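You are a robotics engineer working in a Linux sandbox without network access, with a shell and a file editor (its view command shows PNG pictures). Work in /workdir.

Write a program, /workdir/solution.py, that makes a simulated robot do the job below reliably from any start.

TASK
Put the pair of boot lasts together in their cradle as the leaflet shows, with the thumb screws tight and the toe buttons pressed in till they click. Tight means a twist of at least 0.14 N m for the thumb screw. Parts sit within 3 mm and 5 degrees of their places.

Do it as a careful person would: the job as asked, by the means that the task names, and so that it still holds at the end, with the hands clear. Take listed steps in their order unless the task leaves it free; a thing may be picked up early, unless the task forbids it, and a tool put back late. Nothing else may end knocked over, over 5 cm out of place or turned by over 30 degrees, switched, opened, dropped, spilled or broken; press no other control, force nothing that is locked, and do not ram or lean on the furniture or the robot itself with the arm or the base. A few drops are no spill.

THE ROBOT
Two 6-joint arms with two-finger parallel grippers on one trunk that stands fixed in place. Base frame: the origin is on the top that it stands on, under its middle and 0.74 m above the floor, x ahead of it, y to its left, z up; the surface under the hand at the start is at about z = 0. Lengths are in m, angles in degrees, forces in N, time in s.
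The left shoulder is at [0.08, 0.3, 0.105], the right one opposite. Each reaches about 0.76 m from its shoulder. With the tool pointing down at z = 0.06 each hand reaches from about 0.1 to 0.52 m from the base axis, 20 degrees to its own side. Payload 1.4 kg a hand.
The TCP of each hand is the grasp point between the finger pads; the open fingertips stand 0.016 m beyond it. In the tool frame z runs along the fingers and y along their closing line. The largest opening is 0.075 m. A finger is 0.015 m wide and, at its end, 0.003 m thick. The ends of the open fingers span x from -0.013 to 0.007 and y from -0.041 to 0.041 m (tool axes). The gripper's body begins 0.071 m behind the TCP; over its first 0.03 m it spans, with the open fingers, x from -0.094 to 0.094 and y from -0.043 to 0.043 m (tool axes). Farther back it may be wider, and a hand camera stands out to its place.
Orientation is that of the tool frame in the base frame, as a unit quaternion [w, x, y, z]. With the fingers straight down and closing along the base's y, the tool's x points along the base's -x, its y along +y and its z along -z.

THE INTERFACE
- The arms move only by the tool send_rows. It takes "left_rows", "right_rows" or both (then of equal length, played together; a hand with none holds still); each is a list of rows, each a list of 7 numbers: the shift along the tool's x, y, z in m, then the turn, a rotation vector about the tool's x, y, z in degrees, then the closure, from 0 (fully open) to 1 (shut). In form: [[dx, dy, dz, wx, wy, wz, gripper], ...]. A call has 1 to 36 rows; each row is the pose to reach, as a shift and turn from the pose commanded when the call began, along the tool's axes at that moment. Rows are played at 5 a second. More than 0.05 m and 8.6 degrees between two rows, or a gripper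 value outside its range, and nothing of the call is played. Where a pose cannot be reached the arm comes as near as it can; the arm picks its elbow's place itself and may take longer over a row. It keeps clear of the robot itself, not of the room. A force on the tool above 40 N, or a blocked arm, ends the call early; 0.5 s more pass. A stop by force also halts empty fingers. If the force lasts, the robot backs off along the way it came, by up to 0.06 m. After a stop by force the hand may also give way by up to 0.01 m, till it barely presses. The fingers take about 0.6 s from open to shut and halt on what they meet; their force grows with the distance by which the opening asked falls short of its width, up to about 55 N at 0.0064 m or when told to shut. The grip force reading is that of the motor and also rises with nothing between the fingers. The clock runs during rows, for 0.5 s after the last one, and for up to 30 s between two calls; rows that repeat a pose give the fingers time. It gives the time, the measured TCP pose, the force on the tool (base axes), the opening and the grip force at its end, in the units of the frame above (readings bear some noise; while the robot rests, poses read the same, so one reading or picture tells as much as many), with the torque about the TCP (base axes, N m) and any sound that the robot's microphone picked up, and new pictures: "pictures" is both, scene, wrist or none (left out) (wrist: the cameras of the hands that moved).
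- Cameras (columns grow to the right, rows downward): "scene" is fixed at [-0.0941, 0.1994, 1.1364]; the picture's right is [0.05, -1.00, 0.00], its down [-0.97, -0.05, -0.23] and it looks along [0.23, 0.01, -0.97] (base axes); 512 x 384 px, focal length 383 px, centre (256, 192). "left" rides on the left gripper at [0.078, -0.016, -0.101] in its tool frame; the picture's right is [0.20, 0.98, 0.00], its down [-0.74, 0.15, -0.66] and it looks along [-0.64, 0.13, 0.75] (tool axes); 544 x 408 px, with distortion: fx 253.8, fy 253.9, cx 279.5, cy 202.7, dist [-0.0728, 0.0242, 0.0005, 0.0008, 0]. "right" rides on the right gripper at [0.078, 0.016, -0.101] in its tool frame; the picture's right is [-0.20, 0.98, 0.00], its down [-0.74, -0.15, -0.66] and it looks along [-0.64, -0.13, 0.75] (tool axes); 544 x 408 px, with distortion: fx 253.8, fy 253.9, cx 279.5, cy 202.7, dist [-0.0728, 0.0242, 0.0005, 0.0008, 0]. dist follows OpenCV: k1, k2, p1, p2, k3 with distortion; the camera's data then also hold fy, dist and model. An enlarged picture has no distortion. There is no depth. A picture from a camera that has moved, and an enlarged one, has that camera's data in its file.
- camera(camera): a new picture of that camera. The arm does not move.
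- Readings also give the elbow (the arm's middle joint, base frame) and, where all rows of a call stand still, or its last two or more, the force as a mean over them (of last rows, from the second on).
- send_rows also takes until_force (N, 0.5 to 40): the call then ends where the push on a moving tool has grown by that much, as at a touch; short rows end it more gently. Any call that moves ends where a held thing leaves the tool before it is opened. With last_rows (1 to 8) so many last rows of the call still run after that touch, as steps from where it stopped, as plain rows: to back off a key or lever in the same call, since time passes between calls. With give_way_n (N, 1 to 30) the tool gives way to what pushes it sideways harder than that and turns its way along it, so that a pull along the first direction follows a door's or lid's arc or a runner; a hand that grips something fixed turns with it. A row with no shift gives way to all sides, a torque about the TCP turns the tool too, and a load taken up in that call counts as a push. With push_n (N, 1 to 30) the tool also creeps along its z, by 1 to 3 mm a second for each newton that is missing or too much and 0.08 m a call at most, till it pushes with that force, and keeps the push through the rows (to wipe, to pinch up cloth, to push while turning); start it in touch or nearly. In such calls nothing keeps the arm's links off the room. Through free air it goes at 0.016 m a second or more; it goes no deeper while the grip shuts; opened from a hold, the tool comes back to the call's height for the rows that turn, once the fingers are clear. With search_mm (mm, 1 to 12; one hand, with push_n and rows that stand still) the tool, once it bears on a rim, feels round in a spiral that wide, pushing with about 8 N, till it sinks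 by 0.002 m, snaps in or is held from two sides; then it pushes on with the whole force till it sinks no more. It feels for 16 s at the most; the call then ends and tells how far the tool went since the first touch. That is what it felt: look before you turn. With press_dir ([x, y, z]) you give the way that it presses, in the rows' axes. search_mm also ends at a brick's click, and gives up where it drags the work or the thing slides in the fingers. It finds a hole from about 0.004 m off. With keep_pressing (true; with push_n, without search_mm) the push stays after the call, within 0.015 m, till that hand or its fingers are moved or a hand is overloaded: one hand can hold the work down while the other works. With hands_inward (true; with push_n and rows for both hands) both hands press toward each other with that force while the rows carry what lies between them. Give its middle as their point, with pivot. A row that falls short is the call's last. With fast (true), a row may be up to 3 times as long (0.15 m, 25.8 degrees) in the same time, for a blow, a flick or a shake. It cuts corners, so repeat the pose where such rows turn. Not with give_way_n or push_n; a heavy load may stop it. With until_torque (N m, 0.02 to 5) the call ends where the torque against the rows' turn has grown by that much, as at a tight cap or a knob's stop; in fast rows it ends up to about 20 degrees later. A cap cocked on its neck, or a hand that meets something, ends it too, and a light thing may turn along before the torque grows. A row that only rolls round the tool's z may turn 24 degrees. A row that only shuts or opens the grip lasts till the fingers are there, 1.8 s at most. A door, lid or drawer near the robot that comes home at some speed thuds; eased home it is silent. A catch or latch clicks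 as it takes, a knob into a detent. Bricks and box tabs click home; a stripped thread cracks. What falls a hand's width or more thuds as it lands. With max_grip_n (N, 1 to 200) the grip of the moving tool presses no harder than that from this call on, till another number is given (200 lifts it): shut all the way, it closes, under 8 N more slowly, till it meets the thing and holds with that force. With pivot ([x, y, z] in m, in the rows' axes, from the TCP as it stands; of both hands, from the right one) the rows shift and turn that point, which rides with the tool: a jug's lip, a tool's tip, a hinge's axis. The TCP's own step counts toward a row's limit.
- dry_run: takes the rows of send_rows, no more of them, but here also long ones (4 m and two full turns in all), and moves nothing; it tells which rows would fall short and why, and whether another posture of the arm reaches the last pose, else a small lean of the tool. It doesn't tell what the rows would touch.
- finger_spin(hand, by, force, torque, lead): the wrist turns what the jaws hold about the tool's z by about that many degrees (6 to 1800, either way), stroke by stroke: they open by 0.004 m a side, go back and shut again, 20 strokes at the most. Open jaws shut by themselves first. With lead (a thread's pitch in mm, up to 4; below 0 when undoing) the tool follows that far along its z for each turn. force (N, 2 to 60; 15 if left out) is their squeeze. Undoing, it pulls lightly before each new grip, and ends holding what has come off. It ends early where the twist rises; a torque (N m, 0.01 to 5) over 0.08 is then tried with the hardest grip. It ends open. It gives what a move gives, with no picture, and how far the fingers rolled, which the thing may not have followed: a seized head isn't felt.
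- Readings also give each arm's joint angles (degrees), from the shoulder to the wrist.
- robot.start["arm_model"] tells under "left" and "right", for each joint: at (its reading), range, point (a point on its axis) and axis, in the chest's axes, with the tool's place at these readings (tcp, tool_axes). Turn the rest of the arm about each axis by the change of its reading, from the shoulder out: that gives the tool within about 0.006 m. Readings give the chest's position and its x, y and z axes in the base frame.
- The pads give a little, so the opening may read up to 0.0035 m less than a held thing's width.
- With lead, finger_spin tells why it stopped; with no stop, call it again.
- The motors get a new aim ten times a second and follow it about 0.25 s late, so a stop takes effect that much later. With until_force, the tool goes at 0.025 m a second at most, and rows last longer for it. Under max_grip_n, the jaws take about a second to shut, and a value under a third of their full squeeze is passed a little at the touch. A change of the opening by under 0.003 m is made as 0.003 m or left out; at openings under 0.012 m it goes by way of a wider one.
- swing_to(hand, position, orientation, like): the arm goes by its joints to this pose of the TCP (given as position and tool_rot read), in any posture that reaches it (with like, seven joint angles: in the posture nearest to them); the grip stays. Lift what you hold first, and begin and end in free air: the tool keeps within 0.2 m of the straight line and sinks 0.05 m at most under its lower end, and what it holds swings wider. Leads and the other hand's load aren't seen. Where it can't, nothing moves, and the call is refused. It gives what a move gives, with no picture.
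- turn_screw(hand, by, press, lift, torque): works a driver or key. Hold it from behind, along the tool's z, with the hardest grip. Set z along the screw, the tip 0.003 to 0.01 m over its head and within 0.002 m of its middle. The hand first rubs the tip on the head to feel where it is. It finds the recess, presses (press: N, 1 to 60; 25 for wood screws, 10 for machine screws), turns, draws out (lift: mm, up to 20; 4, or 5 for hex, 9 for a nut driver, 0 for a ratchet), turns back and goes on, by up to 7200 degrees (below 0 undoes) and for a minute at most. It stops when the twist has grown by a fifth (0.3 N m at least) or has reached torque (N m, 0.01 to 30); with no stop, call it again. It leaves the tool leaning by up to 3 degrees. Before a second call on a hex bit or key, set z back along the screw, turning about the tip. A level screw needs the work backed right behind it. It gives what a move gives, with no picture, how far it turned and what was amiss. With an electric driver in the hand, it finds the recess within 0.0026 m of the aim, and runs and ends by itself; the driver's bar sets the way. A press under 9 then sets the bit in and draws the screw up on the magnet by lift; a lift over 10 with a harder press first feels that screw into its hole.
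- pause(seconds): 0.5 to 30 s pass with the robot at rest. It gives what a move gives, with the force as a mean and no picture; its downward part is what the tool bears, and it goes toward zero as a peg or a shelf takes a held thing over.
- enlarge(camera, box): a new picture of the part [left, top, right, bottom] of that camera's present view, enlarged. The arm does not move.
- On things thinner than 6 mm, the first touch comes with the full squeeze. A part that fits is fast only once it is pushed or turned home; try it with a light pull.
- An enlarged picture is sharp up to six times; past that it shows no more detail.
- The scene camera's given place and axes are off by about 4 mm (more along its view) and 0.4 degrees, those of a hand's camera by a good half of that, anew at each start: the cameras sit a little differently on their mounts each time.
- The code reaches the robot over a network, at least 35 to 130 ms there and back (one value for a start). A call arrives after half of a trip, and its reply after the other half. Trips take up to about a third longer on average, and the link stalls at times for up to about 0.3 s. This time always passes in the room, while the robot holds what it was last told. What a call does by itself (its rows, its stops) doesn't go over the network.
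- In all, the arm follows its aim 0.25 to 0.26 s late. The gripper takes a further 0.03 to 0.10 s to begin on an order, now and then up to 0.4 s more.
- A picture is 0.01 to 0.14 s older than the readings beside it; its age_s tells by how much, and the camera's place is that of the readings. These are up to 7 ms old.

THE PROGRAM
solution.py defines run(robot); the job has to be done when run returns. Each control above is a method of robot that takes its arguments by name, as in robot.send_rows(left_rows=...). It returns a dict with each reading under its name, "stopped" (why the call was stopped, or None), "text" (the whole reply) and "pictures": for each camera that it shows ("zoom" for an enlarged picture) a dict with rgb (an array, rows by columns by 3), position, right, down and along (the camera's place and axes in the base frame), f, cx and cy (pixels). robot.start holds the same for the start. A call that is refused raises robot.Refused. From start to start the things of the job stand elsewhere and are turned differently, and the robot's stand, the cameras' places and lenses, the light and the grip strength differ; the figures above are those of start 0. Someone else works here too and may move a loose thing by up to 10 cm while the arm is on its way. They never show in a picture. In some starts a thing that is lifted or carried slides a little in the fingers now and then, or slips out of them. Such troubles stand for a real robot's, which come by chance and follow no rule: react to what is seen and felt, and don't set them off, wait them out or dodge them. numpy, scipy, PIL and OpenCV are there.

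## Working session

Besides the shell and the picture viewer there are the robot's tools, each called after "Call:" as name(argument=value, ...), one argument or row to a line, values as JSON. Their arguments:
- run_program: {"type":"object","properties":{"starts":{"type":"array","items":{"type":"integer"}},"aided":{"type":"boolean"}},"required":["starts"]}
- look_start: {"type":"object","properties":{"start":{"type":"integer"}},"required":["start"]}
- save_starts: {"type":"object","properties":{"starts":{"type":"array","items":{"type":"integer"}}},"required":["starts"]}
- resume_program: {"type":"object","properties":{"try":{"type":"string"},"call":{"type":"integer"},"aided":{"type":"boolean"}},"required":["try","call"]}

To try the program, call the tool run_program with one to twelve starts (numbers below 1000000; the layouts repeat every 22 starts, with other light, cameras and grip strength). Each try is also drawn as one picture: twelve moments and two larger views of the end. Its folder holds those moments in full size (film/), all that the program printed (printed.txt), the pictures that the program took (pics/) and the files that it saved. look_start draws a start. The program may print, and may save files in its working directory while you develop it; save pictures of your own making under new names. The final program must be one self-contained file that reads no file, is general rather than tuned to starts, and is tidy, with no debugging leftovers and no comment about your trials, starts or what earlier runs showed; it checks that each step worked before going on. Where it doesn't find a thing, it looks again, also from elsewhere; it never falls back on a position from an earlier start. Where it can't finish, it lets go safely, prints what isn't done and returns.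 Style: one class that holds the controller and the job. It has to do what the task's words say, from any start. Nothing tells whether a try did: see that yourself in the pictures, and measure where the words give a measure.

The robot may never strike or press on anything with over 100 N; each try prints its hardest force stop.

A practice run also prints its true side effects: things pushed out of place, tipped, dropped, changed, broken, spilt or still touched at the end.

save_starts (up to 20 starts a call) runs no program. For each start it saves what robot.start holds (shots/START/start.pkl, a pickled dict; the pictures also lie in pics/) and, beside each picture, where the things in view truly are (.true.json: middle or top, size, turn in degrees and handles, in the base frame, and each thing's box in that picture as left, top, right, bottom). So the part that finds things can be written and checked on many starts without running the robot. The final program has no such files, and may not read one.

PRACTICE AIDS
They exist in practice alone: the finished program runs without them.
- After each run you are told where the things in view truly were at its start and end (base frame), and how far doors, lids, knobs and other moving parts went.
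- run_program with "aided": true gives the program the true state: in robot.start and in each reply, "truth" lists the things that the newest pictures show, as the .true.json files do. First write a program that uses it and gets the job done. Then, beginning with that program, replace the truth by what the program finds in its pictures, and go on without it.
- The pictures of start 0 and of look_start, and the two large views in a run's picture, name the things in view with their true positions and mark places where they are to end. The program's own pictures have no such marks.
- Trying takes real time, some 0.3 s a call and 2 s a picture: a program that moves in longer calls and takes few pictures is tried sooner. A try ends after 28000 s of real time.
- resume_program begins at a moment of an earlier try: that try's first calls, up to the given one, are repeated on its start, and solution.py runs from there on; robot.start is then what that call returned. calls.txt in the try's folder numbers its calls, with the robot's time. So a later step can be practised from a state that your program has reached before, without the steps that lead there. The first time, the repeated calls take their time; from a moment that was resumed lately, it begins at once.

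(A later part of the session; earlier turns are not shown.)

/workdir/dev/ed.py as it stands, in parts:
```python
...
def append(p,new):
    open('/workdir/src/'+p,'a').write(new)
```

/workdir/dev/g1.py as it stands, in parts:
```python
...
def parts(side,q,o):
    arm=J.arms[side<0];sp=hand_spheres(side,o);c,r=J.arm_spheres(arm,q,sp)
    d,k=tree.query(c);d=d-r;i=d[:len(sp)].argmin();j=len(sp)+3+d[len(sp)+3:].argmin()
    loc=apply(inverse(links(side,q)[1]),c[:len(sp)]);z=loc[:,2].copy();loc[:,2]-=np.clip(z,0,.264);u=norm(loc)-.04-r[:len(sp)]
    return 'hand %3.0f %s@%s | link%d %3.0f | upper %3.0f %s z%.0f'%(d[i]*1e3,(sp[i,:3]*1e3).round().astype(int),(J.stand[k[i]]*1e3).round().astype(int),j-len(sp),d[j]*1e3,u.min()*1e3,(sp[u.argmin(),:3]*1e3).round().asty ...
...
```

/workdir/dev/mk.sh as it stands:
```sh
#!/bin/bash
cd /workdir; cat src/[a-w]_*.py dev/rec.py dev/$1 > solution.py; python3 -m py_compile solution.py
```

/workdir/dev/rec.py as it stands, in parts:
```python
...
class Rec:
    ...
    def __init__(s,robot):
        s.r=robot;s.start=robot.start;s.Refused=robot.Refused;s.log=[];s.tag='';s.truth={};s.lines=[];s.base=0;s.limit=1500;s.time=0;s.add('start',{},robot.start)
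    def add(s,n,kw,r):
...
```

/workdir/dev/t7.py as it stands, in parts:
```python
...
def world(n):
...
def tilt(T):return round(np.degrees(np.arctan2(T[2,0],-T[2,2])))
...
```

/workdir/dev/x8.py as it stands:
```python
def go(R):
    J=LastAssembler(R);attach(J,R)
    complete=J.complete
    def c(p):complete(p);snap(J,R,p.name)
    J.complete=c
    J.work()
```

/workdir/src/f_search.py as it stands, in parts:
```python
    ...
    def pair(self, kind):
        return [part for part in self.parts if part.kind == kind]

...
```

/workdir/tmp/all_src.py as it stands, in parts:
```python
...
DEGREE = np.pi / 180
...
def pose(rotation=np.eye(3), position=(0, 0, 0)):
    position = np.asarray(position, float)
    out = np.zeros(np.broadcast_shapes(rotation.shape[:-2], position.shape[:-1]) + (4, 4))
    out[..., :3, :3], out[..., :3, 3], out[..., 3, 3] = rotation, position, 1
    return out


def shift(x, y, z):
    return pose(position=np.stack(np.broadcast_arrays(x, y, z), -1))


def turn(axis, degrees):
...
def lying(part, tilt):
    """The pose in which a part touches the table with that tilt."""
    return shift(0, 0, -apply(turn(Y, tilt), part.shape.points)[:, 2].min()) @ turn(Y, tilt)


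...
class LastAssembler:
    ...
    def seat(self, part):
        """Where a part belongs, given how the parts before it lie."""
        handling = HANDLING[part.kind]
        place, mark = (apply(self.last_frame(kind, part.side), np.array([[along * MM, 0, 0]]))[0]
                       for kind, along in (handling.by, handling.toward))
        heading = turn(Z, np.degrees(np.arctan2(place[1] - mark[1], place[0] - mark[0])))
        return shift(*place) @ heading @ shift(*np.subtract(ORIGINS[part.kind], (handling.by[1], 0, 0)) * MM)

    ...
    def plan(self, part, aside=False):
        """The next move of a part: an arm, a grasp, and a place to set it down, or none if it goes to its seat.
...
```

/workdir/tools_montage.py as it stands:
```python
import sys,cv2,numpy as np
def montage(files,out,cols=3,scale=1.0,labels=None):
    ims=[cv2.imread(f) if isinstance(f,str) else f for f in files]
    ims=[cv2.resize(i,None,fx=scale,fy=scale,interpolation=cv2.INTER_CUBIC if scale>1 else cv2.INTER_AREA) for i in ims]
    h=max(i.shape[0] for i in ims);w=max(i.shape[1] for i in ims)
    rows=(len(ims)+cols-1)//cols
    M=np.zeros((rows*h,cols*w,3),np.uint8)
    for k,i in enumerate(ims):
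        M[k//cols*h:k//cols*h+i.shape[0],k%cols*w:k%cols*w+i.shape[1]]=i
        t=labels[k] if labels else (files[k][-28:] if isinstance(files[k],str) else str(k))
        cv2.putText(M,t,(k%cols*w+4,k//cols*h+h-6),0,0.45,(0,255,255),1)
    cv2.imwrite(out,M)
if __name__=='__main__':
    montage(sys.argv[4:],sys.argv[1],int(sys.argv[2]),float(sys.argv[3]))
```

```bash
cd /workdir; cat src/g_plan.py src/i_job.py
```

```text
    # ------------------------------------------------------------------------------- planning

    def last_frame(self, kind, side):
        """The frame of a last as its seated block of that kind has it, or else as the cradle has it."""
        for part in self.pair(kind):
            if part.side == side and part.seated:
                return part.pose @ shift(*np.negative(ORIGINS[kind]) * MM)
        return self.cradle.pose @ shift(*np.r_[HEEL_IN_CRADLE, POCKET_FLOOR] * [MM, -side * MM, MM]) @ turn(Z, 180)

    def seat(self, part):
        """Where a part belongs, given how the parts before it lie."""
        handling = HANDLING[part.kind]
        place, mark = (apply(self.last_frame(kind, part.side), np.array([[along * MM, 0, 0]]))[0]
                       for kind, along in (handling.by, handling.toward))
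        heading = turn(Z, np.degrees(np.arctan2(place[1] - mark[1], place[0] - mark[0])))
        return shift(*place) @ heading @ shift(*np.subtract(ORIGINS[part.kind], (handling.by[1], 0, 0)) * MM)

    def stance_costs(self, arm, room, tools, hold, exact, rise):
        """How awkward it is to have the tool at each pose, back from it and above it; infinite if it can't be.

        Up to the exact height the tool has to keep its direction; farther off it may lean.
        """
        flat = tools.reshape(-1, 4, 4)
        spheres = hand_spheres(arm.side, hold.opening * MM)
        needed = np.r_[leeway(spheres) - self.daring / 9, [0.011] * sum(map(len, ARM_SPHERES.values())), 0]
        spare, (slack, guard, roll) = np.where(flat[:, 2, 2] < -0.2, 99.0, -99), np.ones((3, len(flat)))
        for up, back in dict.fromkeys([(0, 0), (exact, 0), (rise, 0), (0, hold.back)]):
            live = np.flatnonzero((spare > 3) & (slack > 0))
            there = shift(0, 0, up * MM) @ flat[live] @ shift(0, 0, -back * MM)
            postures = self.postures(arm, self.leaned(arm, there) if up > exact or back else there)
            spare[live] = np.minimum(spare[live], self.within_limits(arm, postures))
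            live, postures = live[spare[live] > 3], postures[spare[live] > 3]
            gaps = self.gaps(arm, postures, room, spheres) - needed
            roll[live] = np.maximum(roll[live], np.abs(postures[:, 4] - 90))
            slack[live], guard[live] = np.minimum(slack[live], gaps.min(1)), np.minimum(guard[live], gaps[:, -1])
        costs = 1.5 * np.exp(-abs(slack) / 0.003) + 2 * np.exp(-abs(spare - 3) / 5) + 0.6 * (1 + flat[:, 2, 2])
        costs += 4 * ramp(guard, 2.5 * GUARD_DOUBT, 0) + 1.5 * ramp(roll, 35, 70)
        return np.where((spare > 3) & (slack > 0), costs, np.inf).reshape(tools.shape[:-2])

    def table_costs(self, arm, room, hold, poses, grasps):
        """The cost of taking or leaving a part in each pose with each grasp."""
        return self.stance_costs(arm, room, poses[..., None, :, :] @ grasps, hold, 0, LIFT)

    def seating_costs(self, arm, room, part, grasps):
        """The cost of seating a part in each of its attitudes with each grasp."""
        handling, (attitudes, dislikes) = HANDLING[part.kind], attitudes_of(part)
        low = handling.stages[-1][2] + handling.slack
        tools = (self.seat(part) @ shift(0, 0, low * MM) @ attitudes)[:, None] @ grasps
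        costs = self.stance_costs(arm, room, tools, part.holds[0], *(handling.approach[i][2] - low for i in (-1, 0)))
        return costs + dislikes[:, None] + blindness(part, grasps)

    def spare_places(self, part, tilt, rest, dislike):
        """Poses in which a part may be let go on clear table, those in which it will rest, and their costs."""
        free = self.clear[0] & ~footprint(self.standing_points(part))
        free = cv2.distanceTransform(free.astype(np.uint8), cv2.DIST_L2, 3) * CELL
        spots = PLACES[(free[cells_under(PLACES)] > 0.03) & (PLACES[:, 0] < 0.5) & (PLACES[:, 0] > 0.02)]
        upright = part.kind in PROFILES and rest == 0
        spots = (pose(position=spots)[:, None] @ turn(Z, [0] if upright else np.arange(0, 360, 15))).reshape(-1, 4, 4)
        spots = self.random.permutation(spots)[:8000]
        margins = free[cells_under(apply(spots @ lying(part, rest), part.shape.sparse))].min(1)
        chosen = np.flatnonzero(margins > 0.015)[:120 if upright else 1200]
        spots, costs = spots[chosen], dislike + 2 * np.exp((0.015 - margins[chosen]) / 0.02)
        costs += 3 * ramp(spots[:, 0, 3], 0.15, 0) + norm((spots - self.world_pose(part))[:, :2, 3])
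        return Record(places=spots @ lying(part, tilt), rests=spots @ lying(part, rest), costs=costs,
                      step=15 if upright else 180)

    def leavings(self, part):
        return (self.spare_places(part, *way) for way in LEAVINGS.get(part.kind, [(0, 0, 0)]))

    def takes(self, arm, room, part, hold):
        """For each grasp of a hold: the cheapest way to turn it about the part as that lies now, and its cost."""
        spins = spins_of(part, part.pose[None], 15 if hold is part.holds[0] else 5)[0]
        costs = self.table_costs(arm, room, hold, spins, hold.grasps)
        extra = hold.dislikes + 0.7 * (arm is not self.busy) + 3 * (hold is not part.holds[0])
        return Record(arm=arm, hold=hold, costs=costs.min(0) + extra, extra=extra,
                      grasps=inverse(part.pose) @ spins[costs.argmin(0)] @ hold.grasps)

    def plan(self, part, aside=False):
        """The next move of a part: an arm, a grasp, and a place to set it down, or none if it goes to its seat.

        A part that no grasp can take straight to its seat is set down where one can. Gives None if it can't be had.
        """
        now, later = ({arm.name: self.room(arm, without=part, parked=True, later=when) for arm in self.arms}
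                      for when in (False, aside))
        options, moves = [self.takes(arm, now[arm.name], part, part.holds[0]) for arm in self.arms], []
        for option in options:
            option.seating = self.seating_costs(option.arm, later[option.arm.name], part, option.hold.grasps).min(0)
            costs = option.costs + option.seating + np.where(aside, np.inf, 0)
            moves.append(Record(cost=costs.min(), arm=option.arm, hold=option.hold, leaving=None,
                                grasp=option.grasps[costs.argmin()]))
        others = [self.takes(arm, now[arm.name], part, hold) for arm in self.arms for hold in part.holds[1:]
                  if min(option.costs.min() for option in options) > 4 or min(move.cost for move in moves) > 14]
        for count, leaving in enumerate(self.leavings(part)):
            if min(move.cost for move in moves) > (14 if count else 6):
                moves += self.detours(part, leaving, now, options + others, later, options)
        move = min(moves, key=lambda move: move.cost)
        return move if np.isfinite(move.cost) else None

    def detours(self, part, leaving, now, firsts, later, seconds):
        """For each first option the best move that sets a part down, counting in the best second one that seats it."""
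        firsts = [option for option in firsts if np.isfinite(option.costs).any()]
        if len(leaving.places) == 0 or not firsts:
            return []

        def through(option, costs, places, rooms):
            arm, hold, spins = option.arm, option.hold, spins_of(part, places, leaving.step)
            spheres = hand_spheres(arm.side, hold.opening * MM)
            heights = apply(spins[0][:, None] @ hold.grasps, spheres[:, :3])[..., 2] - spheres[:, 3]
            usable = (heights - leeway(spheres) > 0).all(-1).any(0) & np.isfinite(costs)
            cheapest = np.flatnonzero(usable)[np.argsort(costs[usable])[:12]]
            table = np.full((len(places), len(costs)), np.inf)
            table[:, cheapest] = self.table_costs(arm, rooms[arm.name], hold, spins, hold.grasps[cheapest]).min(1)
            return table + costs

        onward = np.min([through(option, option.seating + option.extra, leaving.rests, later).min(1)
                         for option in seconds], 0)
        moves = []
        for option in sorted(firsts, key=lambda option: option.costs.min())[:6]:
            costs = through(option, option.costs, leaving.places, now)
            costs += (1 + leaving.costs + np.minimum(onward, HOPELESS))[:, None]
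            place, grasp = np.unravel_index(costs.argmin(), costs.shape)
            moves.append(Record(cost=costs.min(), arm=option.arm, hold=option.hold, grasp=option.grasps[grasp],
                                leaving=Record(places=leaving.places[[place]], rests=leaving.rests[[place]], costs=[0])))
        return moves

    # ------------------------------------------------------------------------------- the job

    def find(self, part):
        """Search for a missing part, first round where it was last seen."""
        distances = norm(PLACES[:, :2] - (self.cradle.pose[:3, 3] if part.last_seen is None else part.last_seen)[:2])
        self.unsearched = np.maximum(self.unsearched, ramp(distances, 0.2, 0.12) * (part.last_seen is not None))
        self.dismissed = []
        likely = ramp(distances, 0.65, 0.45) if part.last_seen is None else 0.02 + ramp(distances, 0.2, 0.1)
        self.search(likely, lambda: part.pose is not None)
        return part.pose is not None

    def look_round(self, part):
        """Look from close by at whatever seems to hem a part in."""
        spot = part.pose[:3, 3].copy()
        near = norm(CELLS[..., :2] - spot[:2]) < 0.13
        arm = min(self.arms, key=lambda arm: norm(shoulder(arm.side) - spot) + 0.1 * (arm is not self.busy))
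        self.employ(arm)
        self.scan(arm, layers(ROOM_LEVELS)[:, near].reshape(-1, 3), lambda: 0.02 + ~self.clear[:, near].ravel(), 4,
                  around=spot)

    def next_move(self, part, aside):
        """Plan a move. If none is good, look closer, and then allow for the map making small things too tall."""
        self.clutter, self.daring = None, 0.0
        move = self.plan(part, aside)
        if move is None or move.cost > 14:
            self.look_round(part)
            for self.daring in (0.0, 0.012, 0.026):
                self.clutter = None
                move = self.plan(part, aside) if part.pose is not None else None
                if move and move.cost < HOPELESS:
                    break
        if move and (move.arm is not self.busy or move.arm.sightings < 2):
            self.employ(move.arm)
            move = self.plan(part, aside) if part.pose is not None else None
        return move

    def carry_out(self, move, part):
        """Make one move with a part: to its seat if that can be done, else to a better place on the table."""
        arm = move.arm
        self.employ(arm)
        source = part.pose
        if source is None or not self.pick(arm, part, move.grasp, move.hold):
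            return
        self.inspect(arm, part)
        self.log('in hand', to_twist(move.grasp @ part.pose) / np.r_[[MM] * 3, [DEGREE] * 3])
        if move.leaving:
            self.set_down(arm, part, move.leaving)
        elif self.insert(arm, part):
            self.check_seated(arm, part)
        self.put_away(arm)
        if self.still_held(arm):
            self.set_down(arm, part, Record(places=source[None], rests=source[None], costs=[0]))

    def put_away(self, arm):
        """Set down on clear table whatever a hand still holds."""
        for _ in range(2):
            for leaving in self.leavings(arm.held) if self.still_held(arm) else []:
                self.set_down(arm, arm.held, leaving)
                if not self.still_held(arm):
                    return
                arm.barred = []

    def in_the_way(self, part):
        """Whether a small part lies on the cradle, or so near it that the lasts would hem it in."""
        outside = (np.abs(apply(inverse(self.cradle.pose) @ part.pose, part.shape.points)[:, :2]) - PLATE * MM).max(1)
        if part.kind in BLOCKS or part.seated or outside.min() > 0.06:
            return False
        rooms = [self.room(arm, without=part, parked=True, later=True) for arm in self.arms]
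        return outside.min() < 0.005 or all(self.takes(arm, room, part, part.holds[0]).costs.min() > 6
                                            for arm, room in zip(self.arms, rooms))

    def bring(self, part, there, aside=False):
        """Move a part till it is there, finding it again whenever it is lost."""
        patience = 5 if aside else 12
        while not part.holder and (part.pose is not None or self.find(part)):
            if there():
                return True
            move = self.next_move(part, aside) if patience > 0 else None
            self.log('move', part.name, move and (move.arm.name, round(move.cost, 1), move.leaving and round(np.arccos(move.leaving.places[0, 2, 2]) / DEGREE), move.hold.opening, self.daring))
            if move:
                self.carry_out(move, part)
            elif part.pose is not None or patience <= 0:
                break
            patience -= 6 if move and move.cost > HOPELESS else 1
        return False

    def complete(self, part):
        """Seat a part, after clearing the cradle for it, and fasten it if it is a screw or a button."""
        self.latched = False
        for _ in range(3):
            for arm in self.arms:
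                arm.barred = []
                self.put_away(arm)
            if any(arm.held for arm in self.arms):
                return
            for other in self.parts if part.kind in BLOCKS else []:
                if other.pose is not None and self.in_the_way(other):
                    self.bring(other, lambda: not self.in_the_way(other), aside=True)
            for _ in range(3):
                if not part.done and self.bring(part, lambda: part.seated):
                    part.done = {'screw': self.tighten, 'button': self.press}.get(part.kind, bool)(part)
                if not part.seated:
                    break
            if part.done or part.pose is None:
                return

    def begin(self):
        """Raise the arms and look the table over; false if there is no cradle."""
        for arm in self.arms:
            self.wake(arm)
        if not self.find_cradle():
            return False
        self.search(ramp(np.abs(PLACES[:, 1] - self.cradle.pose[1, 3]), 0.65, 0.45),
                    lambda: not self.missing(COLOURS), 1)
        self.surveyed = True
        return True

    def review(self):
        """Look the work over once more; what has left its place counts as not done."""
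        marks = np.concatenate([apply(self.seat(part), part.shape.sparse[:12]) for part in self.parts])
        self.scan(self.busy, marks, lambda: np.ones(len(marks)), 2)
        for part in self.parts:
            if part.seated and not self.in_seat(part):
                part.seated = part.done = False

    def assemble(self):
        """Go through the leaflet's steps; a part waits till the blocks under it are in."""
        for index, part in enumerate(self.parts):
            under = [other for other in self.parts[:index] if other.side == part.side and other.kind in BLOCKS]
            if not part.done and all(other.done for other in under):
                try:
                    self.complete(part)
                except self.robot.Refused:
                    self.resync(self.busy)
                self.log('DONE' if part.done else 'FAILED', part.name)

    def finish(self):
        """Let go of anything that is still held, as low as it will go, and take the hands clear."""
        for arm in self.arms:
            self.put_away(arm)
            if self.still_held(arm):
                height = apply(self.world_pose(arm.held), arm.held.shape.points)[:, 2].min()
                self.steer(arm, shift(0, 0, -height) @ self.tool(arm), learn=0, until_force=6)
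                self.let_go(arm)
        for arm in self.arms:
            self.park(arm)

    def work(self):
        if self.begin():
            for _ in range(2):
                if not all(part.done for part in self.parts):
                    self.assemble()
                    self.review()
        self.finish()
        undone = [f'{part.name} ({"not fastened" if part.seated else "not in place"})'
                  for part in self.parts if not part.done]
        print('Not done: ' + ', '.join(undone) if undone else 'Both lasts are assembled in the cradle.')


def run(robot):
    LastAssembler(robot).work()
```

```bash
cd /workdir; cat src/h_handle.py
```

```text
    # ------------------------------------------------------------------------------- taking and leaving

    def inspect(self, arm, part, others=(), marks=np.zeros((0, 3))):
        """Measure a part closely, together with other things and marks near it; false if it doesn't show."""
        def enlarged():
            points = np.r_[apply(self.world_pose(part), part.shape.sparse), marks]
            close = self.zoom(view, points) if part.kind in PROFILES else None
            return close is not None and part.name in self.track(close, [part, *others])

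        view = self.observe(arm)
        seen = part.pose is not None and (enlarged() or part.name in view.seen)
        if not seen and part.pose is not None:
            if part.holder and part.kind != 'button':
                self.unsettle(part, 10)
            fit = self.measure(view, part, 3 if part.holder else 7, 7)
            seen = self.convincing(view, part, fit) and fit.share > 0.5
            if seen:
                self.loosen(part, 5, 1 if part.holder and part.kind == 'button' else 7)
                self.absorb(view, part, fit)
                enlarged()
        return seen and part.pose is not None

    def miss(self, arm, goal, points):
        """How far points given in the tool frame are from where the goal puts them; height counts for less."""
        return norm((apply(self.tool(arm), points) - apply(goal, points)) * [1, 1, 0.6]).max()

    def settle(self, arm, goal, points, tolerance, tries=3):
        """Steer to a pose, and again till the readings tell that the points have got there."""
        for _ in range(tries):
            if self.miss(arm, goal, points) > tolerance and not self.steer(arm, goal):
                return False
        return True

    def reach(self, arm, goal, then):
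        """Travel to a tool pose, leaning where the arm needs that, if the tool can go on from there to another."""
        postures = self.postures(arm, blend(self.leaned(arm, goal[None])[0], then, np.linspace(0, 1, 5)))
        return self.travel(arm, postures[0], onward=postures[1:])

    def withdraw(self, arm, back=0.0, up=0.0):
        """Move the tool back along its fingers or straight up by so many millimetres."""
        goal = shift(0, 0, up * MM) @ self.tool(arm) @ shift(0, 0, -back * MM)
        return self.steer(arm, self.leaned(arm, goal[None]), 0.07, 0.4)

    def shun(self, arm, tool):
        """Keep later plans away from a tool pose that has failed."""
        arm.barred += [q for q in self.postures(arm, tool[None]) if np.isfinite(q).all()]

    def lose(self, part):
        """Give up what was known of a part's place, except where to begin the search."""
        if part.pose is not None:
            part.last_seen = self.world_pose(part)[:3, 3]
        if part.holder:
            part.holder.held = None
        part.pose, part.holder, part.seated, part.done, self.views = None, None, False, False, []

    def approach(self, arm, part, grasp, hold):
        """Bring the fingers by sight to a grasp on a part; false if they can't or the part isn't where it was."""
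        thought = part.pose
        self.set_opening(arm, min(arm.opening, hold.opening * MM))
        if not self.reach(arm, part.pose @ grasp @ shift(0, 0, -hold.back * MM), part.pose @ grasp):
            self.shun(arm, thought @ grasp)
            return False
        self.set_opening(arm, hold.opening * MM)
        if not part.seated:
            self.loosen(part, (1.5, 1.5, 0.2), (0.1, 0.1, 2))
        seen = self.inspect(arm, part)
        if not seen and part.pose is not None and self.withdraw(arm, up=LIFT):
            seen = self.inspect(arm, part)
            self.withdraw(arm, up=-LIFT * seen)
        if not seen:
            self.shun(arm, thought @ grasp)
            self.lose(part)
            return False
        if norm(apply(part.pose, part.shape.sparse) - apply(thought, part.shape.sparse)).max() > 0.008:
            return False
        if self.steer(arm, self.leaned(arm, (part.pose @ grasp @ shift(0, 0, -0.02))[None])):
            self.inspect(arm, part)
            tolerance = (1.5 if part.kind in BLOCKS else 0.9) * MM
            if part.pose is not None and self.settle(arm, part.pose @ grasp, np.array([[0, 0, 0.014]]), tolerance):
                return True
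        self.shun(arm, thought @ grasp)
        self.withdraw(arm, hold.back)
        return False

    def pick(self, arm, part, grasp, hold):
        """Take a part and lift it; false if the fingers didn't get it."""
        if not self.approach(arm, part, grasp, hold):
            return False
        held = inverse(self.tool(arm)) @ part.pose
        self.set_opening(arm, 0.0)
        self.log('closed', part.name, arm.opening, to_twist(grasp @ held))
        if arm.opening < (EMPTY if part.kind in BLOCKS else 0.6 * hold.width * MM):
            self.set_opening(arm, hold.opening * MM)
            self.withdraw(arm, hold.back)
            self.lose(part)
            return False
        if part.kind in PROFILES and hold.across:
            squared = from_twist(np.r_[0, 0, 0, np.cross([0, held[1, 2], 0], held[:3, 2])]) @ held
            self.put(part, pose(squared[:3, :3], held[:3, 3] * [1, 0, 1]), (1.2, 0.4, 1.2), (1, 2, 1), arm)
        else:
            self.put(part, held, 2, 2.5, arm)
        arm.held, arm.hold, part.seated, self.latched = part, hold, False, False
        self.withdraw(arm, up=LIFT)
        return self.still_held(arm)

    def still_held(self, arm):
        """Whether the fingers still feel the part that they took; if not, it has to be found again."""
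        if arm.held and arm.opening < EMPTY:
            self.log('slipped', arm.held.name, self.world_pose(arm.held)[:3, 3])
            self.lose(arm.held)
        return arm.held is not None

    def let_go(self, arm):
        """Ease off, open the fingers round the held part and draw them back."""
        part = arm.held
        place = self.world_pose(part)
        self.steer(arm, self.tool(arm), learn=0)
        self.set_opening(arm, arm.hold.opening * MM)
        arm.held = None
        self.put(part, place, 1.5, 2)
        self.withdraw(arm, arm.hold.back)

    def carry(self, arm, goals, above, costs):
        """Carry the held part over the cheapest of some poses that can be reached; gives its index or None."""
        for _ in range(6):
            if not self.still_held(arm):
                break
            prices = costs(self.room(arm), inverse(arm.held.pose)[None])[:, 0]
            if not np.isfinite(prices.min(initial=np.inf)):
                break
            tool = goals[prices.argmin()] @ inverse(arm.held.pose)
            if self.reach(arm, shift(*above) @ tool, tool):
                return prices.argmin()
            if self.still_held(arm):
                self.shun(arm, tool)
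        return None

    def set_down(self, arm, part, leaving):
        """Leave the held part on the table, at whichever of some places is best."""
        spins = spins_of(part, leaving.places[:200], 7.5)
        poses, dislikes = spins.reshape(-1, 4, 4), np.repeat(leaving.costs[:200], spins.shape[1])[:, None]
        chosen = self.carry(arm, poses, (0, 0, LIFT * MM),
                            lambda room, grasps: self.table_costs(arm, room, arm.hold, poses, grasps) + dislikes)
        if chosen is None:
            return
        place = poses[chosen]
        self.unsettle(part, 3)
        self.inspect(arm, part)
        for height in (7, 0.5):
            if self.still_held(arm):
                self.steer(arm, shift(0, 0, height * MM) @ place @ inverse(part.pose), learn=0.6 * (height > 1))
        if self.still_held(arm):
            self.let_go(arm)
            level_place = shift(*part.pose[:2, 3], place[2, 3]) @ pose(place[:3, :3])
            self.put(part, level_place, (2, 2, 0.3), (0.2, 0.2, 3) if part.kind in BLOCKS else (1, 1, 8))
            if not np.allclose(leaving.places, leaving.rests) or not self.inspect(arm, part):
                self.lose(part)
                self.observe(arm)

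    # ------------------------------------------------------------------------------- fitting

    def beneath(self, part):
        """The cradle and the seated blocks of the last that a part belongs to."""
        return [self.cradle] + [other for other in self.parts if other.seated and other.side == part.side
                                and other.kind in BLOCKS and other is not part]

    def insert(self, arm, part):
        """Carry the held part to its seat, aim it by sight, lower it in and let go; false if it hasn't gone in."""
        handling, attitudes = HANDLING[part.kind], attitudes_of(part)[0]

        def goal(offset):
            return self.seat(part) @ shift(*(offset + aside) * MM) @ attitudes[chosen] @ inverse(part.pose)

        low, aside = np.add(handling.stages[-1], (0, 0, handling.slack)) * MM, np.zeros(3)
        chosen = self.carry(arm, self.seat(part) @ shift(*low) @ attitudes,
                            self.seat(part)[:3, :3] @ (np.multiply(handling.approach[0], MM) - low),
                            lambda room, grasps: self.seating_costs(arm, room, part, grasps))
        if chosen is None:
            return False
        for attempt in range(7):
            aside = (attempt > 1) * 1.2 * turn(Z, 100 * attempt - 110)[:3, 0]
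            self.unsettle(part, 6 if attempt and part.kind != 'button' else 1.5)
            if not self.aim(arm, part, goal, handling.approach[1:] * (attempt == 0) + handling.approach[-1:] * 2):
                break
            if self.lower(arm, part, goal, feel=attempt > 0 and part.kind == 'button'):
                self.let_go(arm)
                return True
            if not self.still_held(arm) or not self.steer(arm, goal(handling.approach[-1]), learn=0):
                break
        if self.still_held(arm):
            self.shun(arm, goal(handling.stages[-1]))
            self.steer(arm, self.leaned(arm, goal(handling.approach[0])[None]))
        return False

    def aim(self, arm, part, goal, offsets):
        """Bring the held part by sight to these offsets from its seat; false if it is lost or the arm falls short."""
        bottom = part.shape.sparse[:, 2].min()
        foot = part.shape.sparse[part.shape.sparse[:, 2] < bottom + 0.005]
        mouth = circle(0, 0, bottom / MM + HANDLING[part.kind].depth, 14) * MM
        for block in self.beneath(part)[1:]:
            self.loosen(block, (0.6, 0.6, 0.1), (0.1, 0.1, 0.3))
        for offset in offsets:
            if self.still_held(arm):
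                seen = self.inspect(arm, part, self.beneath(part), apply(self.seat(part), mouth))
            if not self.still_held(arm):
                return False
            self.log('aim', part.name, seen, round(self.miss(arm, goal(offset), apply(part.pose, foot)) / MM, 1), [n[0] + n.split()[-1][0] for n in self.views[-1].seen] if self.views else '')
            if not self.settle(arm, goal(offset), apply(part.pose, foot), 0.7 * MM):
                return False
        return self.still_held(arm)

    def lower(self, arm, part, goal, feel):
        """Lower the held part stage by stage, feeling round for the hole if need be; false where it stays above."""
        handling = HANDLING[part.kind]

        def lag(lead=0.0):
            heights = np.stack([self.tool(arm), goal(offset)]) @ part.pose @ [lead, 0, 0, 1]
            return (heights[0, 2] - heights[1, 2]) / MM + min(offset[2], 0) - 25 * lead

        for offset in handling.stages:
            self.steer(arm, goal(offset), 0.025, 0)
            if self.still_held(arm) and handling.slack < lag() < handling.slack + 3.5:
                self.steer(arm, goal(np.subtract(offset, (0, 0, lag() + 1))), 0.025, 0)
            if feel and self.still_held(arm) and lag() > handling.slack:
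                self.log('feel')
                self.push_down(arm, 8, 5, search_mm=3)
                if self.still_held(arm):
                    self.steer(arm, goal(offset), 0.025, 0)
            entering = part.kind == 'heel' and offset is handling.stages[1]
            if entering and self.still_held(arm):
                self.unsettle(part, 3)
                self.inspect(arm, part, self.beneath(part))
            if not self.still_held(arm):
                return False
            self.log('stage', offset, to_twist(inverse(self.seat(part)) @ self.world_pose(part)) / np.r_[[MM] * 3, [DEGREE] * 3])
            if lag(0.06 * entering) > handling.slack:
                return False
        return True

    def push_down(self, arm, force, rows, **options):
        """Press straight down with a force, and ease off again."""
        reply = self.send(arm, np.stack([arm.command] * rows), push_n=force, press_dir=(-arm.command[2, :3]).tolist(),
                          **options)
        self.log('pushed', force, reply.get('heard'), self.tool(arm)[:3, 3] / MM, reply[arm.name + '_wrist_force'])
        self.resync(arm)
        return reply

    def lean_of(self, view, button):
        """The best fitting of the poses that a button can have in its socket: upright, or leaning on the rim."""
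        seat = self.seat(button)
        leaning = turn(Z, np.arange(0, 360, 30)) @ shift(3.7 * MM, 0, 0) @ turn(Y, 43) @ shift(0, 0, 3.5 * MM)
        places = [seat, *seat @ leaning]
        view = self.zoom(view, apply(seat, 1.6 * button.shape.sparse)) or view
        fits = [self.try_at(view, button, place, 0.7, 1.5 if place is seat else 4) for place in places]
        scores = [(fit.matched - 0.3).sum() / np.sqrt(fit.count) if fit else -9 for fit in fits]
        self.log('lean', np.array(scores))
        return places[np.argmax(scores + 0.5 * (np.arange(len(scores)) == 0))]

    def in_seat(self, part):
        off, block = inverse(self.seat(part)) @ part.pose, part.kind in BLOCKS
        return (norm(off[:2, 3]) < 3 * MM and off[2, 3] < (2.5 + 1.5 * HANDLING[part.kind].proud + (not block)) * MM
                and off[2, 2] > np.cos((2.5 if block else 12) * DEGREE))

    def check_seated(self, arm, part):
        """Look, if need be from a second place, whether a part that was let go lies in its seat."""
        released = part.pose
        for again in (False, True):
            if again and not self.withdraw(arm, up=LIFT):
                break
            if part.kind == 'button':
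                self.put(part, self.seat(part), 1, 2)
                self.put(part, self.lean_of(self.photograph(arm), part), 1, 3)
            elif part.kind in PROFILES:
                self.put(part, self.seat(part) @ shift(0, 0, HANDLING[part.kind].proud * MM), (0.7, 0.7, 3), 2)
            else:
                part.seated = flush = part.kind == 'instep'
                self.put(part, level(released, self.seat(part)[2, 3]), 0.8 if flush else 1.5, 0.4 if flush else 1.2)
            seen = self.inspect(arm, part, self.beneath(part))
            self.log('seated?', part.name, seen and to_twist(inverse(self.seat(part)) @ part.pose) / np.r_[[MM] * 3, [DEGREE] * 3])
            part.seated = seen and self.in_seat(part)
            if part.seated:
                break
        if not seen:
            self.lose(part)
        elif part.seated and part.kind in BLOCKS:
            self.put(part, level(part.pose, self.seat(part)[2, 3]), (0.7, 0.7, 0.2), (0.15, 0.15, 0.7))

    # ------------------------------------------------------------------------------- fastening

    def stances(self, part, spot, leans, hold):
        """Grasps round a seated part that have it at a spot in the tool frame: by arm, lean and clockwise heading."""
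        self.put(part, pose(position=part.pose[:3, 3]), (0.7, 0.7, 1), 1)
        grasps = turn(Z, np.arange(0, -360, -10)) @ DOWN @ turn(Y, leans)[:, None] @ shift(*np.negative(spot) * MM)
        costs = [self.stance_costs(arm, self.room(arm, without=part, parked=True), part.pose @ grasps, hold, 0, 0)
                 + 0.7 * (arm is not self.busy) for arm in self.arms]
        return grasps, np.array(costs) + np.abs(leans)[:, None] / 15

    def stands_proud(self, arm, part):
        """By how many millimetres a seated turned part is seen to stand above its final place; NaN if unseen."""
        self.put(part, self.seat(part) @ shift(0, 0, HANDLING[part.kind].proud / 2 * MM), (0.7, 0.7, 2), 1.5)
        if not self.inspect(arm, part, self.beneath(part)):
            return np.nan
        self.log('proud', part.name, (part.pose[:3, 3] - self.seat(part)[:3, 3]) / MM)
        return (part.pose[2, 3] - self.seat(part)[2, 3]) / MM

    def widest_sweep(self, screw, hold):
        """The arm that can turn a seated screw farthest in one stroke and the grasps along that stroke, or None."""
        grasps, costs = self.stances(screw, (1, 0, 13), np.array([0, -8, 8, -16, 16, -24, 24]), hold)
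        headings = (np.arange(36)[:, None] + np.arange(23)) % 36
        worst = np.maximum.accumulate(costs[:, :, headings], -1)
        merits = np.log(np.arange(23) + 0.01) - 0.15 * worst
        arm, lean, first, steps = np.unravel_index(merits.argmax(), merits.shape)
        return (self.arms[arm], grasps[lean, headings[first, :steps + 1]]) if steps >= 4 else None

    def swivel(self, arm, screw, grasps, speed, sink=0.0, **options):
        """Turn the hand about a screw through a series of grasps, going down by so much on the way."""
        if len(grasps) < 2:
            return {'complete': True, 'stopped': None}
        tools = shift(0, 0, np.linspace(0, -sink, len(grasps))) @ pose(position=screw.pose[:3, 3]) @ grasps
        postures = self.postures(arm, tools)
        if np.isnan(postures).any():
            return {'complete': False, 'stopped': None}
        return self.follow(arm, [postures], speed, 0 if options else 0.6, **options)

    def turn_down(self, arm, screw, grasps, hold):
        """Turn a screw stroke by stroke: quickly and lightly till it binds, then twice slowly up to the twist."""
        here, bound, turned, pads = len(grasps) // 2, 0, 0, np.array([[0, 0, 0.013]])
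        while turned < 3000:
            firm = bound or turned > 2200
            first = max(0, here - 5) if firm else 0
            if not self.swivel(arm, screw, grasps[first:here + 1][::-1], 0.2)['complete']:
                return False
            if turned < 500 or firm:
                self.loosen(screw, (0.3, 0.3, 0.5), 0.1)
                self.inspect(arm, screw, self.beneath(screw))
            self.settle(arm, pose(position=screw.pose[:3, 3]) @ grasps[first], pads, 1.5 * MM)
            self.set_opening(arm, 0.0, max_grip_n=200 if firm else 15)
            gripped, stroke = arm.opening > 0.015, grasps[first:first + 6] if firm else grasps
            reply = gripped and self.swivel(arm, screw, stroke, 0.01 if firm else 0.2, len(stroke) * PITCH / 20 * MM,
                                            until_torque=TWIST if firm else 0.08)
            here = norm(rotation_vector(inverse(pose(position=screw.pose[:3, 3]) @ grasps) @ self.tool(arm))).argmin()
            self.log('stroke', firm, turned, here - first, arm.opening, reply and (reply['stopped'], reply[arm.name + '_wrist_torque'], reply[arm.name + '_wrist_force']), (self.tool(arm) @ [0, 0, 0.013, 1] - screw.pose[:, 3])[:3] / MM, (screw.pose - self.seat(screw))[2, 3] / MM)
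            self.set_opening(arm, hold.opening * MM, max_grip_n=200)
            held_back = gripped and 'torque' in (reply['stopped'] or '')
            if not held_back and not (gripped and reply['complete']):
                return False
            bound, turned = held_back * (max(bound, firm) + 1), turned + 10 * max(here - first, 3)
            if bound == 3:
                return True
            sunk = screw.pose[2, 3] - (here - first) * PITCH / 36 * MM
            screw.pose[2, 3] = max(sunk, self.seat(screw)[2, 3])
        return False

    def tighten(self, screw):
        """Turn a seated screw down by its head; true if it has stood the twist and its head is seen to be down."""
        hold = Record(opening=32, back=35)
        sweep = self.widest_sweep(screw, hold)
        if sweep is None:
            return False
        arm, grasps = sweep
        self.employ(arm)
        self.log('over', screw.name, arm.name, len(grasps))
        if not screw.seated or not self.approach(arm, screw, grasps[len(grasps) // 2], hold):
            return False
        tight = self.turn_down(arm, screw, grasps, hold)
        self.withdraw(arm, hold.back)
        return not self.stands_proud(arm, screw) > 3 and tight

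    def press(self, button):
        """Press a seated button with the shut fingertips, harder each time, till it clicks."""
        hold = Record(opening=0, back=35)
        grasps, costs = self.stances(button, (1.5, 0, 25), np.array([0, -8, 8, -16, 16, -24, 24]), hold)
        arm, *best = np.unravel_index(costs.argmin(), costs.shape)
        arm = self.arms[arm]
        if self.latched or np.isinf(costs.min()):
            return self.latched
        self.employ(arm)
        self.log('over', button.name, arm.name, costs.min())
        if not button.seated or not self.approach(arm, button, grasps[tuple(best)], hold):
            return False
        for force in PUSHES:
            if not self.latched:
                self.push_down(arm, force, 12)
        self.withdraw(arm, hold.back)
        self.check_seated(arm, button)
        return self.latched and button.seated
```

```bash
cd /workdir/dev; cat t7.py; cat lib.py; cat x10.py; cat l.sh; ls ../runs/029_start11 ../runs/029_start4
```

```text
"plan offline from true places"
from lib import *
import json
def world(n):
    st=pickle.load(open(f'/workdir/shots/{n}/start.pkl','rb'));J=LastAssembler(Fake(st));T=json.load(open(f'/workdir/shots/{n}/pics/000_scene.true.json'))['things']
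    cy={0:.28,4:.28,8:.28,10:.28,11:.28,12:.28,13:.28,1:.38,6:.38,16:.38,18:.38,5:.33,15:.33,3:.23,2:.18,14:.18,7:.13,17:.08,19:.08,9:.03}[n]
    cx=.285 if n in(3,5,7,15) else .335
    J.put(J.cradle,shift(cx,cy,0),1,1);J.far=cx+.148;J.wall=cy+.41;J.clear[:,(CELLS[:,0,0]>-.3)&(CELLS[:,0,0]<.64)]=True;J.clear[:,:,CELLS[0,:,1]>J.wall]=False;J.clear[:,:,CELLS[0,:,1]<cy-.42]=False
    J.no_leaflet[:]=abs(CELLS[0,:,1]-cy)>.2
    for th in T:
        t,P=truth_pose(J,th)
        if t:J.put(t,P,1,1)
        else:
            k=[k for k in PROFILES if k in th['name']]
            if k:
                p=J.missing(k)[0] if k[0]!='button' else J.pair('button')['blue' in th['name']]
                z=np.array(PROFILES[p.kind])[:,1];P=shift(*th['centre'])@turn(Z,th['yaw'])@turn(Y,th.get('tilt',0))@shift(0,0,-(z.min()+z.max())/2*MM);J.put(p,P,1,1)
            elif 'tread' in th['name']:
                pts=apply(shift(*th['centre'])@turn(Z,th['yaw']),grid(np.linspace(-.5,.5,30)*th['size'][0],np.linspace(-.5,.5,30)*th['size'][1],[0]));J.clear[:2]&=~footprint(pts)
    for t in J.known():J.clear|=footprint(apply(t.pose,t.shape.points))
    return J
def tilt(T):return round(np.degrees(np.arctan2(T[2,0],-T[2,2])))
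if __name__=='__main__':
  for n in eval(sys.argv[1]):
    J=world(n);out=[];t0=time.time()
    def do(p,aside=False):
        for k in range(3):
            for J.daring in (0,.012,.026):
                J.clutter=None;m=J.plan(p,aside)
                if m and m.cost<30:break
            if m is None:out.append(p.name+' NONE');break
            J.busy=m.arm
            out.append('%s%s:%s%.1f/%d%s'%(p.name[0],p.kind[0],m.arm.name[0],m.cost,tilt(p.pose@m.grasp),'' if m.leaving is None else '>%d'%round(np.arccos(m.leaving.places[0,2,2])/DEGREE))+('*%d'%[h is m.hold for h in p.holds].index(True) if m.hold is not p.holds[0] else '')+('!' if J.daring else ''))
            if m.leaving is None:break
            p.pose=m.leaving.rests[0]
            if aside:return
        if not aside:p.pose=J.seat(p);p.seated=True
        if not aside and p.kind in('screw','button'):
            if p.kind=='screw':w=J.widest_sweep(p,Record(opening=32,back=35));out.append('(%s)'%(w and len(w[1])))
            else:out.append('(%.1f)'%J.stances(p,(1.5,0,25),np.array([0,-8,8,-16,16,-24,24]),Record(opening=0,back=35))[1].min())
    for p in J.known()[1:]:
        if J.in_the_way(p):do(p,True)
    for p in J.parts:
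        if p.pose is not None:do(p)
        else:p.pose=J.seat(p);p.seated=True
    print(n,' '.join(out),round(time.time()-t0),flush=True)
import glob,sys,pickle,time,os
sys.path.insert(0,'/workdir')
from tools_montage import montage
_src=''.join(open(f).read() for f in sorted(glob.glob('/workdir/src/[a-w]_*.py')))
open('/workdir/tmp/all_src.py','w').write(_src)
exec(compile(_src,'/workdir/tmp/all_src.py','exec'))
np.set_printoptions(precision=3,suppress=True,linewidth=170)
class Fake:
    def __init__(s,st): s.start=st
def show(view,fits,sc=1.5,gamma=.8):
    im=cv2.resize((255*(view.rgb[...,::-1]/255.)**gamma).astype(np.uint8),None,fx=sc,fy=sc,interpolation=cv2.INTER_CUBIC)
    for f in fits:
        if f is None:continue
        U=(project(view,apply(f.place,f.points))+.5)*sc-.5
        for u,m in zip(U,f.matched):
            if abs(u).max()<3000:cv2.circle(im,tuple(np.round(u*16).astype(int).tolist()),12,(0,255,255) if m>.4 else (0,0,255),-1,cv2.LINE_AA,4)
        cv2.putText(im,'%.2f'%f.share,tuple(np.median(U,0).astype(int).tolist()),0,.5,(255,0,255),2)
    return im
KINDS={'forepart':'fore','heel part':'heel','instep block':'instep'}
def truth_pose(J,th):
    "-> thing,pose for green parts"
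    n=th['name'].split(' ',1)
    if n[-1] not in KINDS:return None,None
    t=[p for p in J.parts if p.name==n[0]+' '+KINDS[n[1]]][0];P=t.shape.points;c=(P.min(0)+P.max(0))/2
    return t,shift(*th['centre'])@turn(Z,th['yaw'])@shift(*-c)
def load(run):
    L,T=pickle.load(open(glob.glob(f'/workdir/runs/{run}*/log.pkl')[0] if '_' not in run else f'/workdir/runs/{run}/log.pkl','rb'))
    for e in L:
        for p in e['pictures'].values():p['rgb']=cv2.imdecode(p['rgb'],-1)
    return L,T
def report(J,T):
    out=['cradle %s sd %s wall %.3f'%(np.round(J.cradle.pose[:3,3]*1000),np.sqrt(np.diag(J.doubt)[J.cradle.slot[:2]]).round(4)*1000,J.wall)]
    for th in T:
        t,P=truth_pose(J,th)
        if t:out.append(t.name[0]+t.kind[0]+(' MISSING' if t.pose is None else ' %s %.1f'%(np.round((J.world_pose(t)[:3,3]-P[:3,3])*1000).astype(int),rotation_vector(inverse(P)@J.world_pose(t))[2]/DEGREE)))
    for p in J.parts[6:]:
        if p.pose is None:out.append(p.name+' MISSING');continue
        W=J.world_pose(p);z=np.array(PROFILES[p.kind])[:,1];c=apply(W,np.array([[0,0,(z.min()+z.max())/2*MM]]))[0]
        th=min([t for t in T if p.kind in t['name']] or T,key=lambda t:norm(t['centre']-c))
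        out.append('%s%s %s tilt %d/%d'%(p.name[0],p.kind[0],np.round((c-th['centre'])*1000).astype(int),np.arccos(W[2,2].clip(-1,1))/DEGREE,th.get('tilt',0)))
    return '; '.join(out)
def mapimg(J,sc=4):
    h=np.logical_and.accumulate(~J.clear).sum(0);im=cv2.applyColorMap((h*50).astype(np.uint8),cv2.COLORMAP_JET)
    c=J.clutter_points();c=c[(c[:,2]>.06)&(c[:,0]<J.far+.25)]
    if len(c):im[footprint(c)]=200
    im=cv2.resize(im,None,fx=sc,fy=sc,interpolation=0)
    for t in J.known():
        for u in ((apply(J.world_pose(t),t.shape.points)[:,:2]-CELLS[0,0,:2])/CELL*sc+sc/2).astype(int).tolist():cv2.circle(im,u[::-1],0,(60,90,140) if t.kind=='cradle' else (0,255,0) if t.kind in BLOCKS else (255,255,255),-1)
    return np.ascontiguousarray(im[::-1,::-1])
class Replay:
    "feeds logged pictures; a zoom is the logged one if it covers the box's middle, else an upscaled crop"
    def __init__(s,L): s.L=L;s.start=L[0];s.i=0
    def camera(s,camera): return s.L[s.i]
    def enlarge(s,camera,box):
        c=np.add(box[:2],box[2:])/2
        for e in s.L[s.i+1:]:
            if e['call']!='enlarge':break
            b=e['kw']['box']
            if norm(np.add(b[:2],b[2:])/2-c)<.15*(b[2]-b[0]):return e
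        p=dict(s.L[s.i]['pictures'][camera]);v=make_view(p);x0,y0,x1,y1=box;k=544/(x1-x0)
        p.pop('dist',0);p['rgb']=cv2.resize(v.rgb[y0:y1,x0:x1],(544,int(round((y1-y0)*k))),interpolation=cv2.INTER_CUBIC);p['f']*=k;p['cx']=(p['cx']-x0)*k;p['cy']=(p['cy']-y0)*k
        return {'pictures':{'zoom':p}}
def replay(L,hook=None,log=None,end=None,prep=None):
    R=Replay(L);J=LastAssembler(R)
    if log:J.log=log
    if prep:prep(J)
    for i,e in enumerate(L[1:end],1):
        R.i=i
        if 'left_opening' in e:J.note(e)
        elif e['call']=='camera':
            v=J.observe({'scene':J.scene,'left':J.arms[0],'right':J.arms[1]}[e['kw']['camera']]);v.i=i
            if hook:hook(J,v,e)
    return J
def loadJ(path):
    J=LastAssembler(Fake(pickle.load(open('/workdir/shots/0/start.pkl','rb'))));fresh=J.parts;J.__dict__.update(pickle.load(open('/workdir/runs/'+path,'rb')))
    for p,f in zip(J.parts,fresh):p.shape,p.holds=f.shape,f.holds;p.cover=J.parts[4+(p.side<0)];p.__dict__.setdefault('last_seen',None)
    for a in J.arms:a.__dict__.setdefault('barred',[])
    return J
def angs(T):return 'tilt %d roll %d'%(np.degrees(np.arctan2(T[2,0],-T[2,2])),np.degrees(np.arcsin(T[2,1])))
def why(J,p,n=6,tools=None,rise=LIFT,arms=None):
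    h=p.holds[int(os.environ.get('H',0))];room=J.room((arms or J.arms)[0],without=p,parked=True)
    if tools is None:tools=(spins_of(p,p.pose[None],15)[0][:,None]@h.grasps).reshape(-1,4,4)
    tools=tools[tools[:,2,2]<-.2]
    for arm in arms or J.arms:
        room=J.room(arm,without=p,parked=True);sp=hand_spheres(arm.side,h.opening*MM);needed=.5*MM+.035*np.r_[norm(sp[:,:3]-[0,0,.012]),[.3]*9,-1/70]
        q=np.stack([J.postures(arm,t) for t in (tools,J.leaned(arm,tools@shift(0,0,-h.back*MM)),J.leaned(arm,shift(0,0,rise*MM)@tools))],1);s=J.within_limits(arm,q)
        ok=np.flatnonzero(s.min(1)>-8)
        if not len(ok):print(arm.name,'unreachable');continue
        g=J.gaps(arm,q[ok].reshape(-1,6),room,sp).reshape(len(ok),3,-1)-needed
        for j in np.argsort(-np.minimum(g.min((1,2))*1000,(s[ok].min(1)-3)))[:n]:
            k,i=np.unravel_index(g[j].argmin(),g[j].shape);c=J.arm_spheres(arm,q[ok[j],k],sp)[0][min(i,len(sp)+8)]
            print(arm.name[0],angs(tools[ok[j]]),q[ok[j],0].round(),'spare',s[ok[j]].round(),'slack %.1f'%(g[j].min()*1000),'way',k,(sp[i]*1000).round() if i<len(sp) else 'link%d'%(i-len(sp)),'at',(c*1000).round(),'vs',(room.tree.data[room.tree.query(c)[1]]*1000).round())
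def overlay(e,p):
    if not e.get('fits') or os.environ.get('N'):return p['rgb'][...,::-1].copy()
    im=make_view(p).rgb[...,::-1].copy()
    for n,U,M in e['fits']:
        for u,m in zip(U.astype(float),M):
            if abs(u).max()<3000:cv2.circle(im,tuple(np.round(u*16).astype(int).tolist()),14,(0,255,255) if m>.4 else (255,0,255),-1,cv2.LINE_AA,4)
    return im
def go(R):
    J=LastAssembler(R);attach(J,R);R.limit=900
    J.begin();snap(J,R,'begin')
    real=dict(LEAVINGS)
    def force(p,way):
        if p.pose is None and not J.find(p):return False
        LEAVINGS[p.kind]=(way,)
        m=J.next_move(p,True);LEAVINGS.update(real)
        J.log('force',p.name,way,m and m.cost)
        if m:J.carry_out(m,p)
        return bool(m)
    def normal(p):
        for _ in range(3):
            if p.pose is None and not J.find(p):return
            J.log('lies',p.name,np.arccos(p.pose[2,2])/DEGREE)
            if p.pose[2,2]>-.5:return
            m=J.next_move(p,True)
            J.log('move',p.name,m and (m.cost,m.hold.opening,np.arccos(m.leaving.places[0,2,2])/DEGREE))
            if not m:return
            J.carry_out(m,p)
    p=J.pair('thimble')[0]
    force(p,(84,84,0)) and (force(p,(180,180,0)) or force(p,(160,180,0)));J.lose(p);snap(J,R,'th');normal(p);force(p,(0,0,0))
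    p=J.pair('screw')[1]
    force(p,(180,180,0)) or force(p,(162,180,0));J.lose(p);snap(J,R,'sc');normal(p)
    p=J.parts[11];normal(p)
    J.finish()
#!/bin/bash
# l.sh run [from [to]] : condensed log
awk -v a=${2:-0} -v b=${3:-99999} '$1+0>=a && $1+0<=b' /workdir/runs/$1/lines.txt | grep -v ' ~ ' | grep -v 'None 0$' | grep -Ev "${X:-^$}" | cut -c1-${W:-120}
../runs/029_start11:
J_114.pkl
J_186.pkl
J_32.pkl
calls.txt
film
film.png
lines.txt
log.pkl
pics
printed.txt
solution.py

../runs/029_start4:
J_172.pkl
J_260.pkl
J_94.pkl
calls.txt
film
film.png
lines.txt
log.pkl
pics
printed.txt
solution.py
```

```bash
cd /workdir/dev; export OMP_NUM_THREADS=1 OPENBLAS_NUM_THREADS=1; sed -i 's/s.limit=1500/s.limit=2000/' rec.py; ./mk.sh x8.py; cat > t19.py <<'E'
"lying / upside-down small parts: planning"
from t7 import *
for n in (11,2):
    J=world(n)
    for p in J.parts[:6]:p.pose=J.seat(p);p.seated=True
    for kind,tl in (('thimble',84),('screw',180),('thimble',180)):
      p=J.pair(kind)[0]
      if p.pose is None:print('unknown',p.name);continue
      xy=p.pose[:2,3].copy()
      for yaw in ((0,100,200) if tl<170 else (0,)):
        p.pose=shift(*xy,0)@turn(Z,yaw)@lying(p,tl);out=[];t0=time.time()
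        for k in range(4):
            J.clutter=None;m=J.plan(p)
            if m is None:out.append('NONE');break
            J.busy=m.arm
            out.append('%s%.1f/%d%s'%(m.arm.name[0],m.cost,tilt(p.pose@m.grasp),'' if m.leaving is None else '>%d'%round(np.arccos(m.leaving.places[0,2,2])/DEGREE))+('*%d'%[h is m.hold for h in p.holds].index(True)))
            if m.leaving is None:break
            p.pose=m.leaving.rests[0]
        print(n,kind,tl,xy,yaw,' '.join(out),round(time.time()-t0),flush=True)
E
nohup python3 t19.py > ../tmp/t19.txt 2>&1 &
```

```text
(no output)
```

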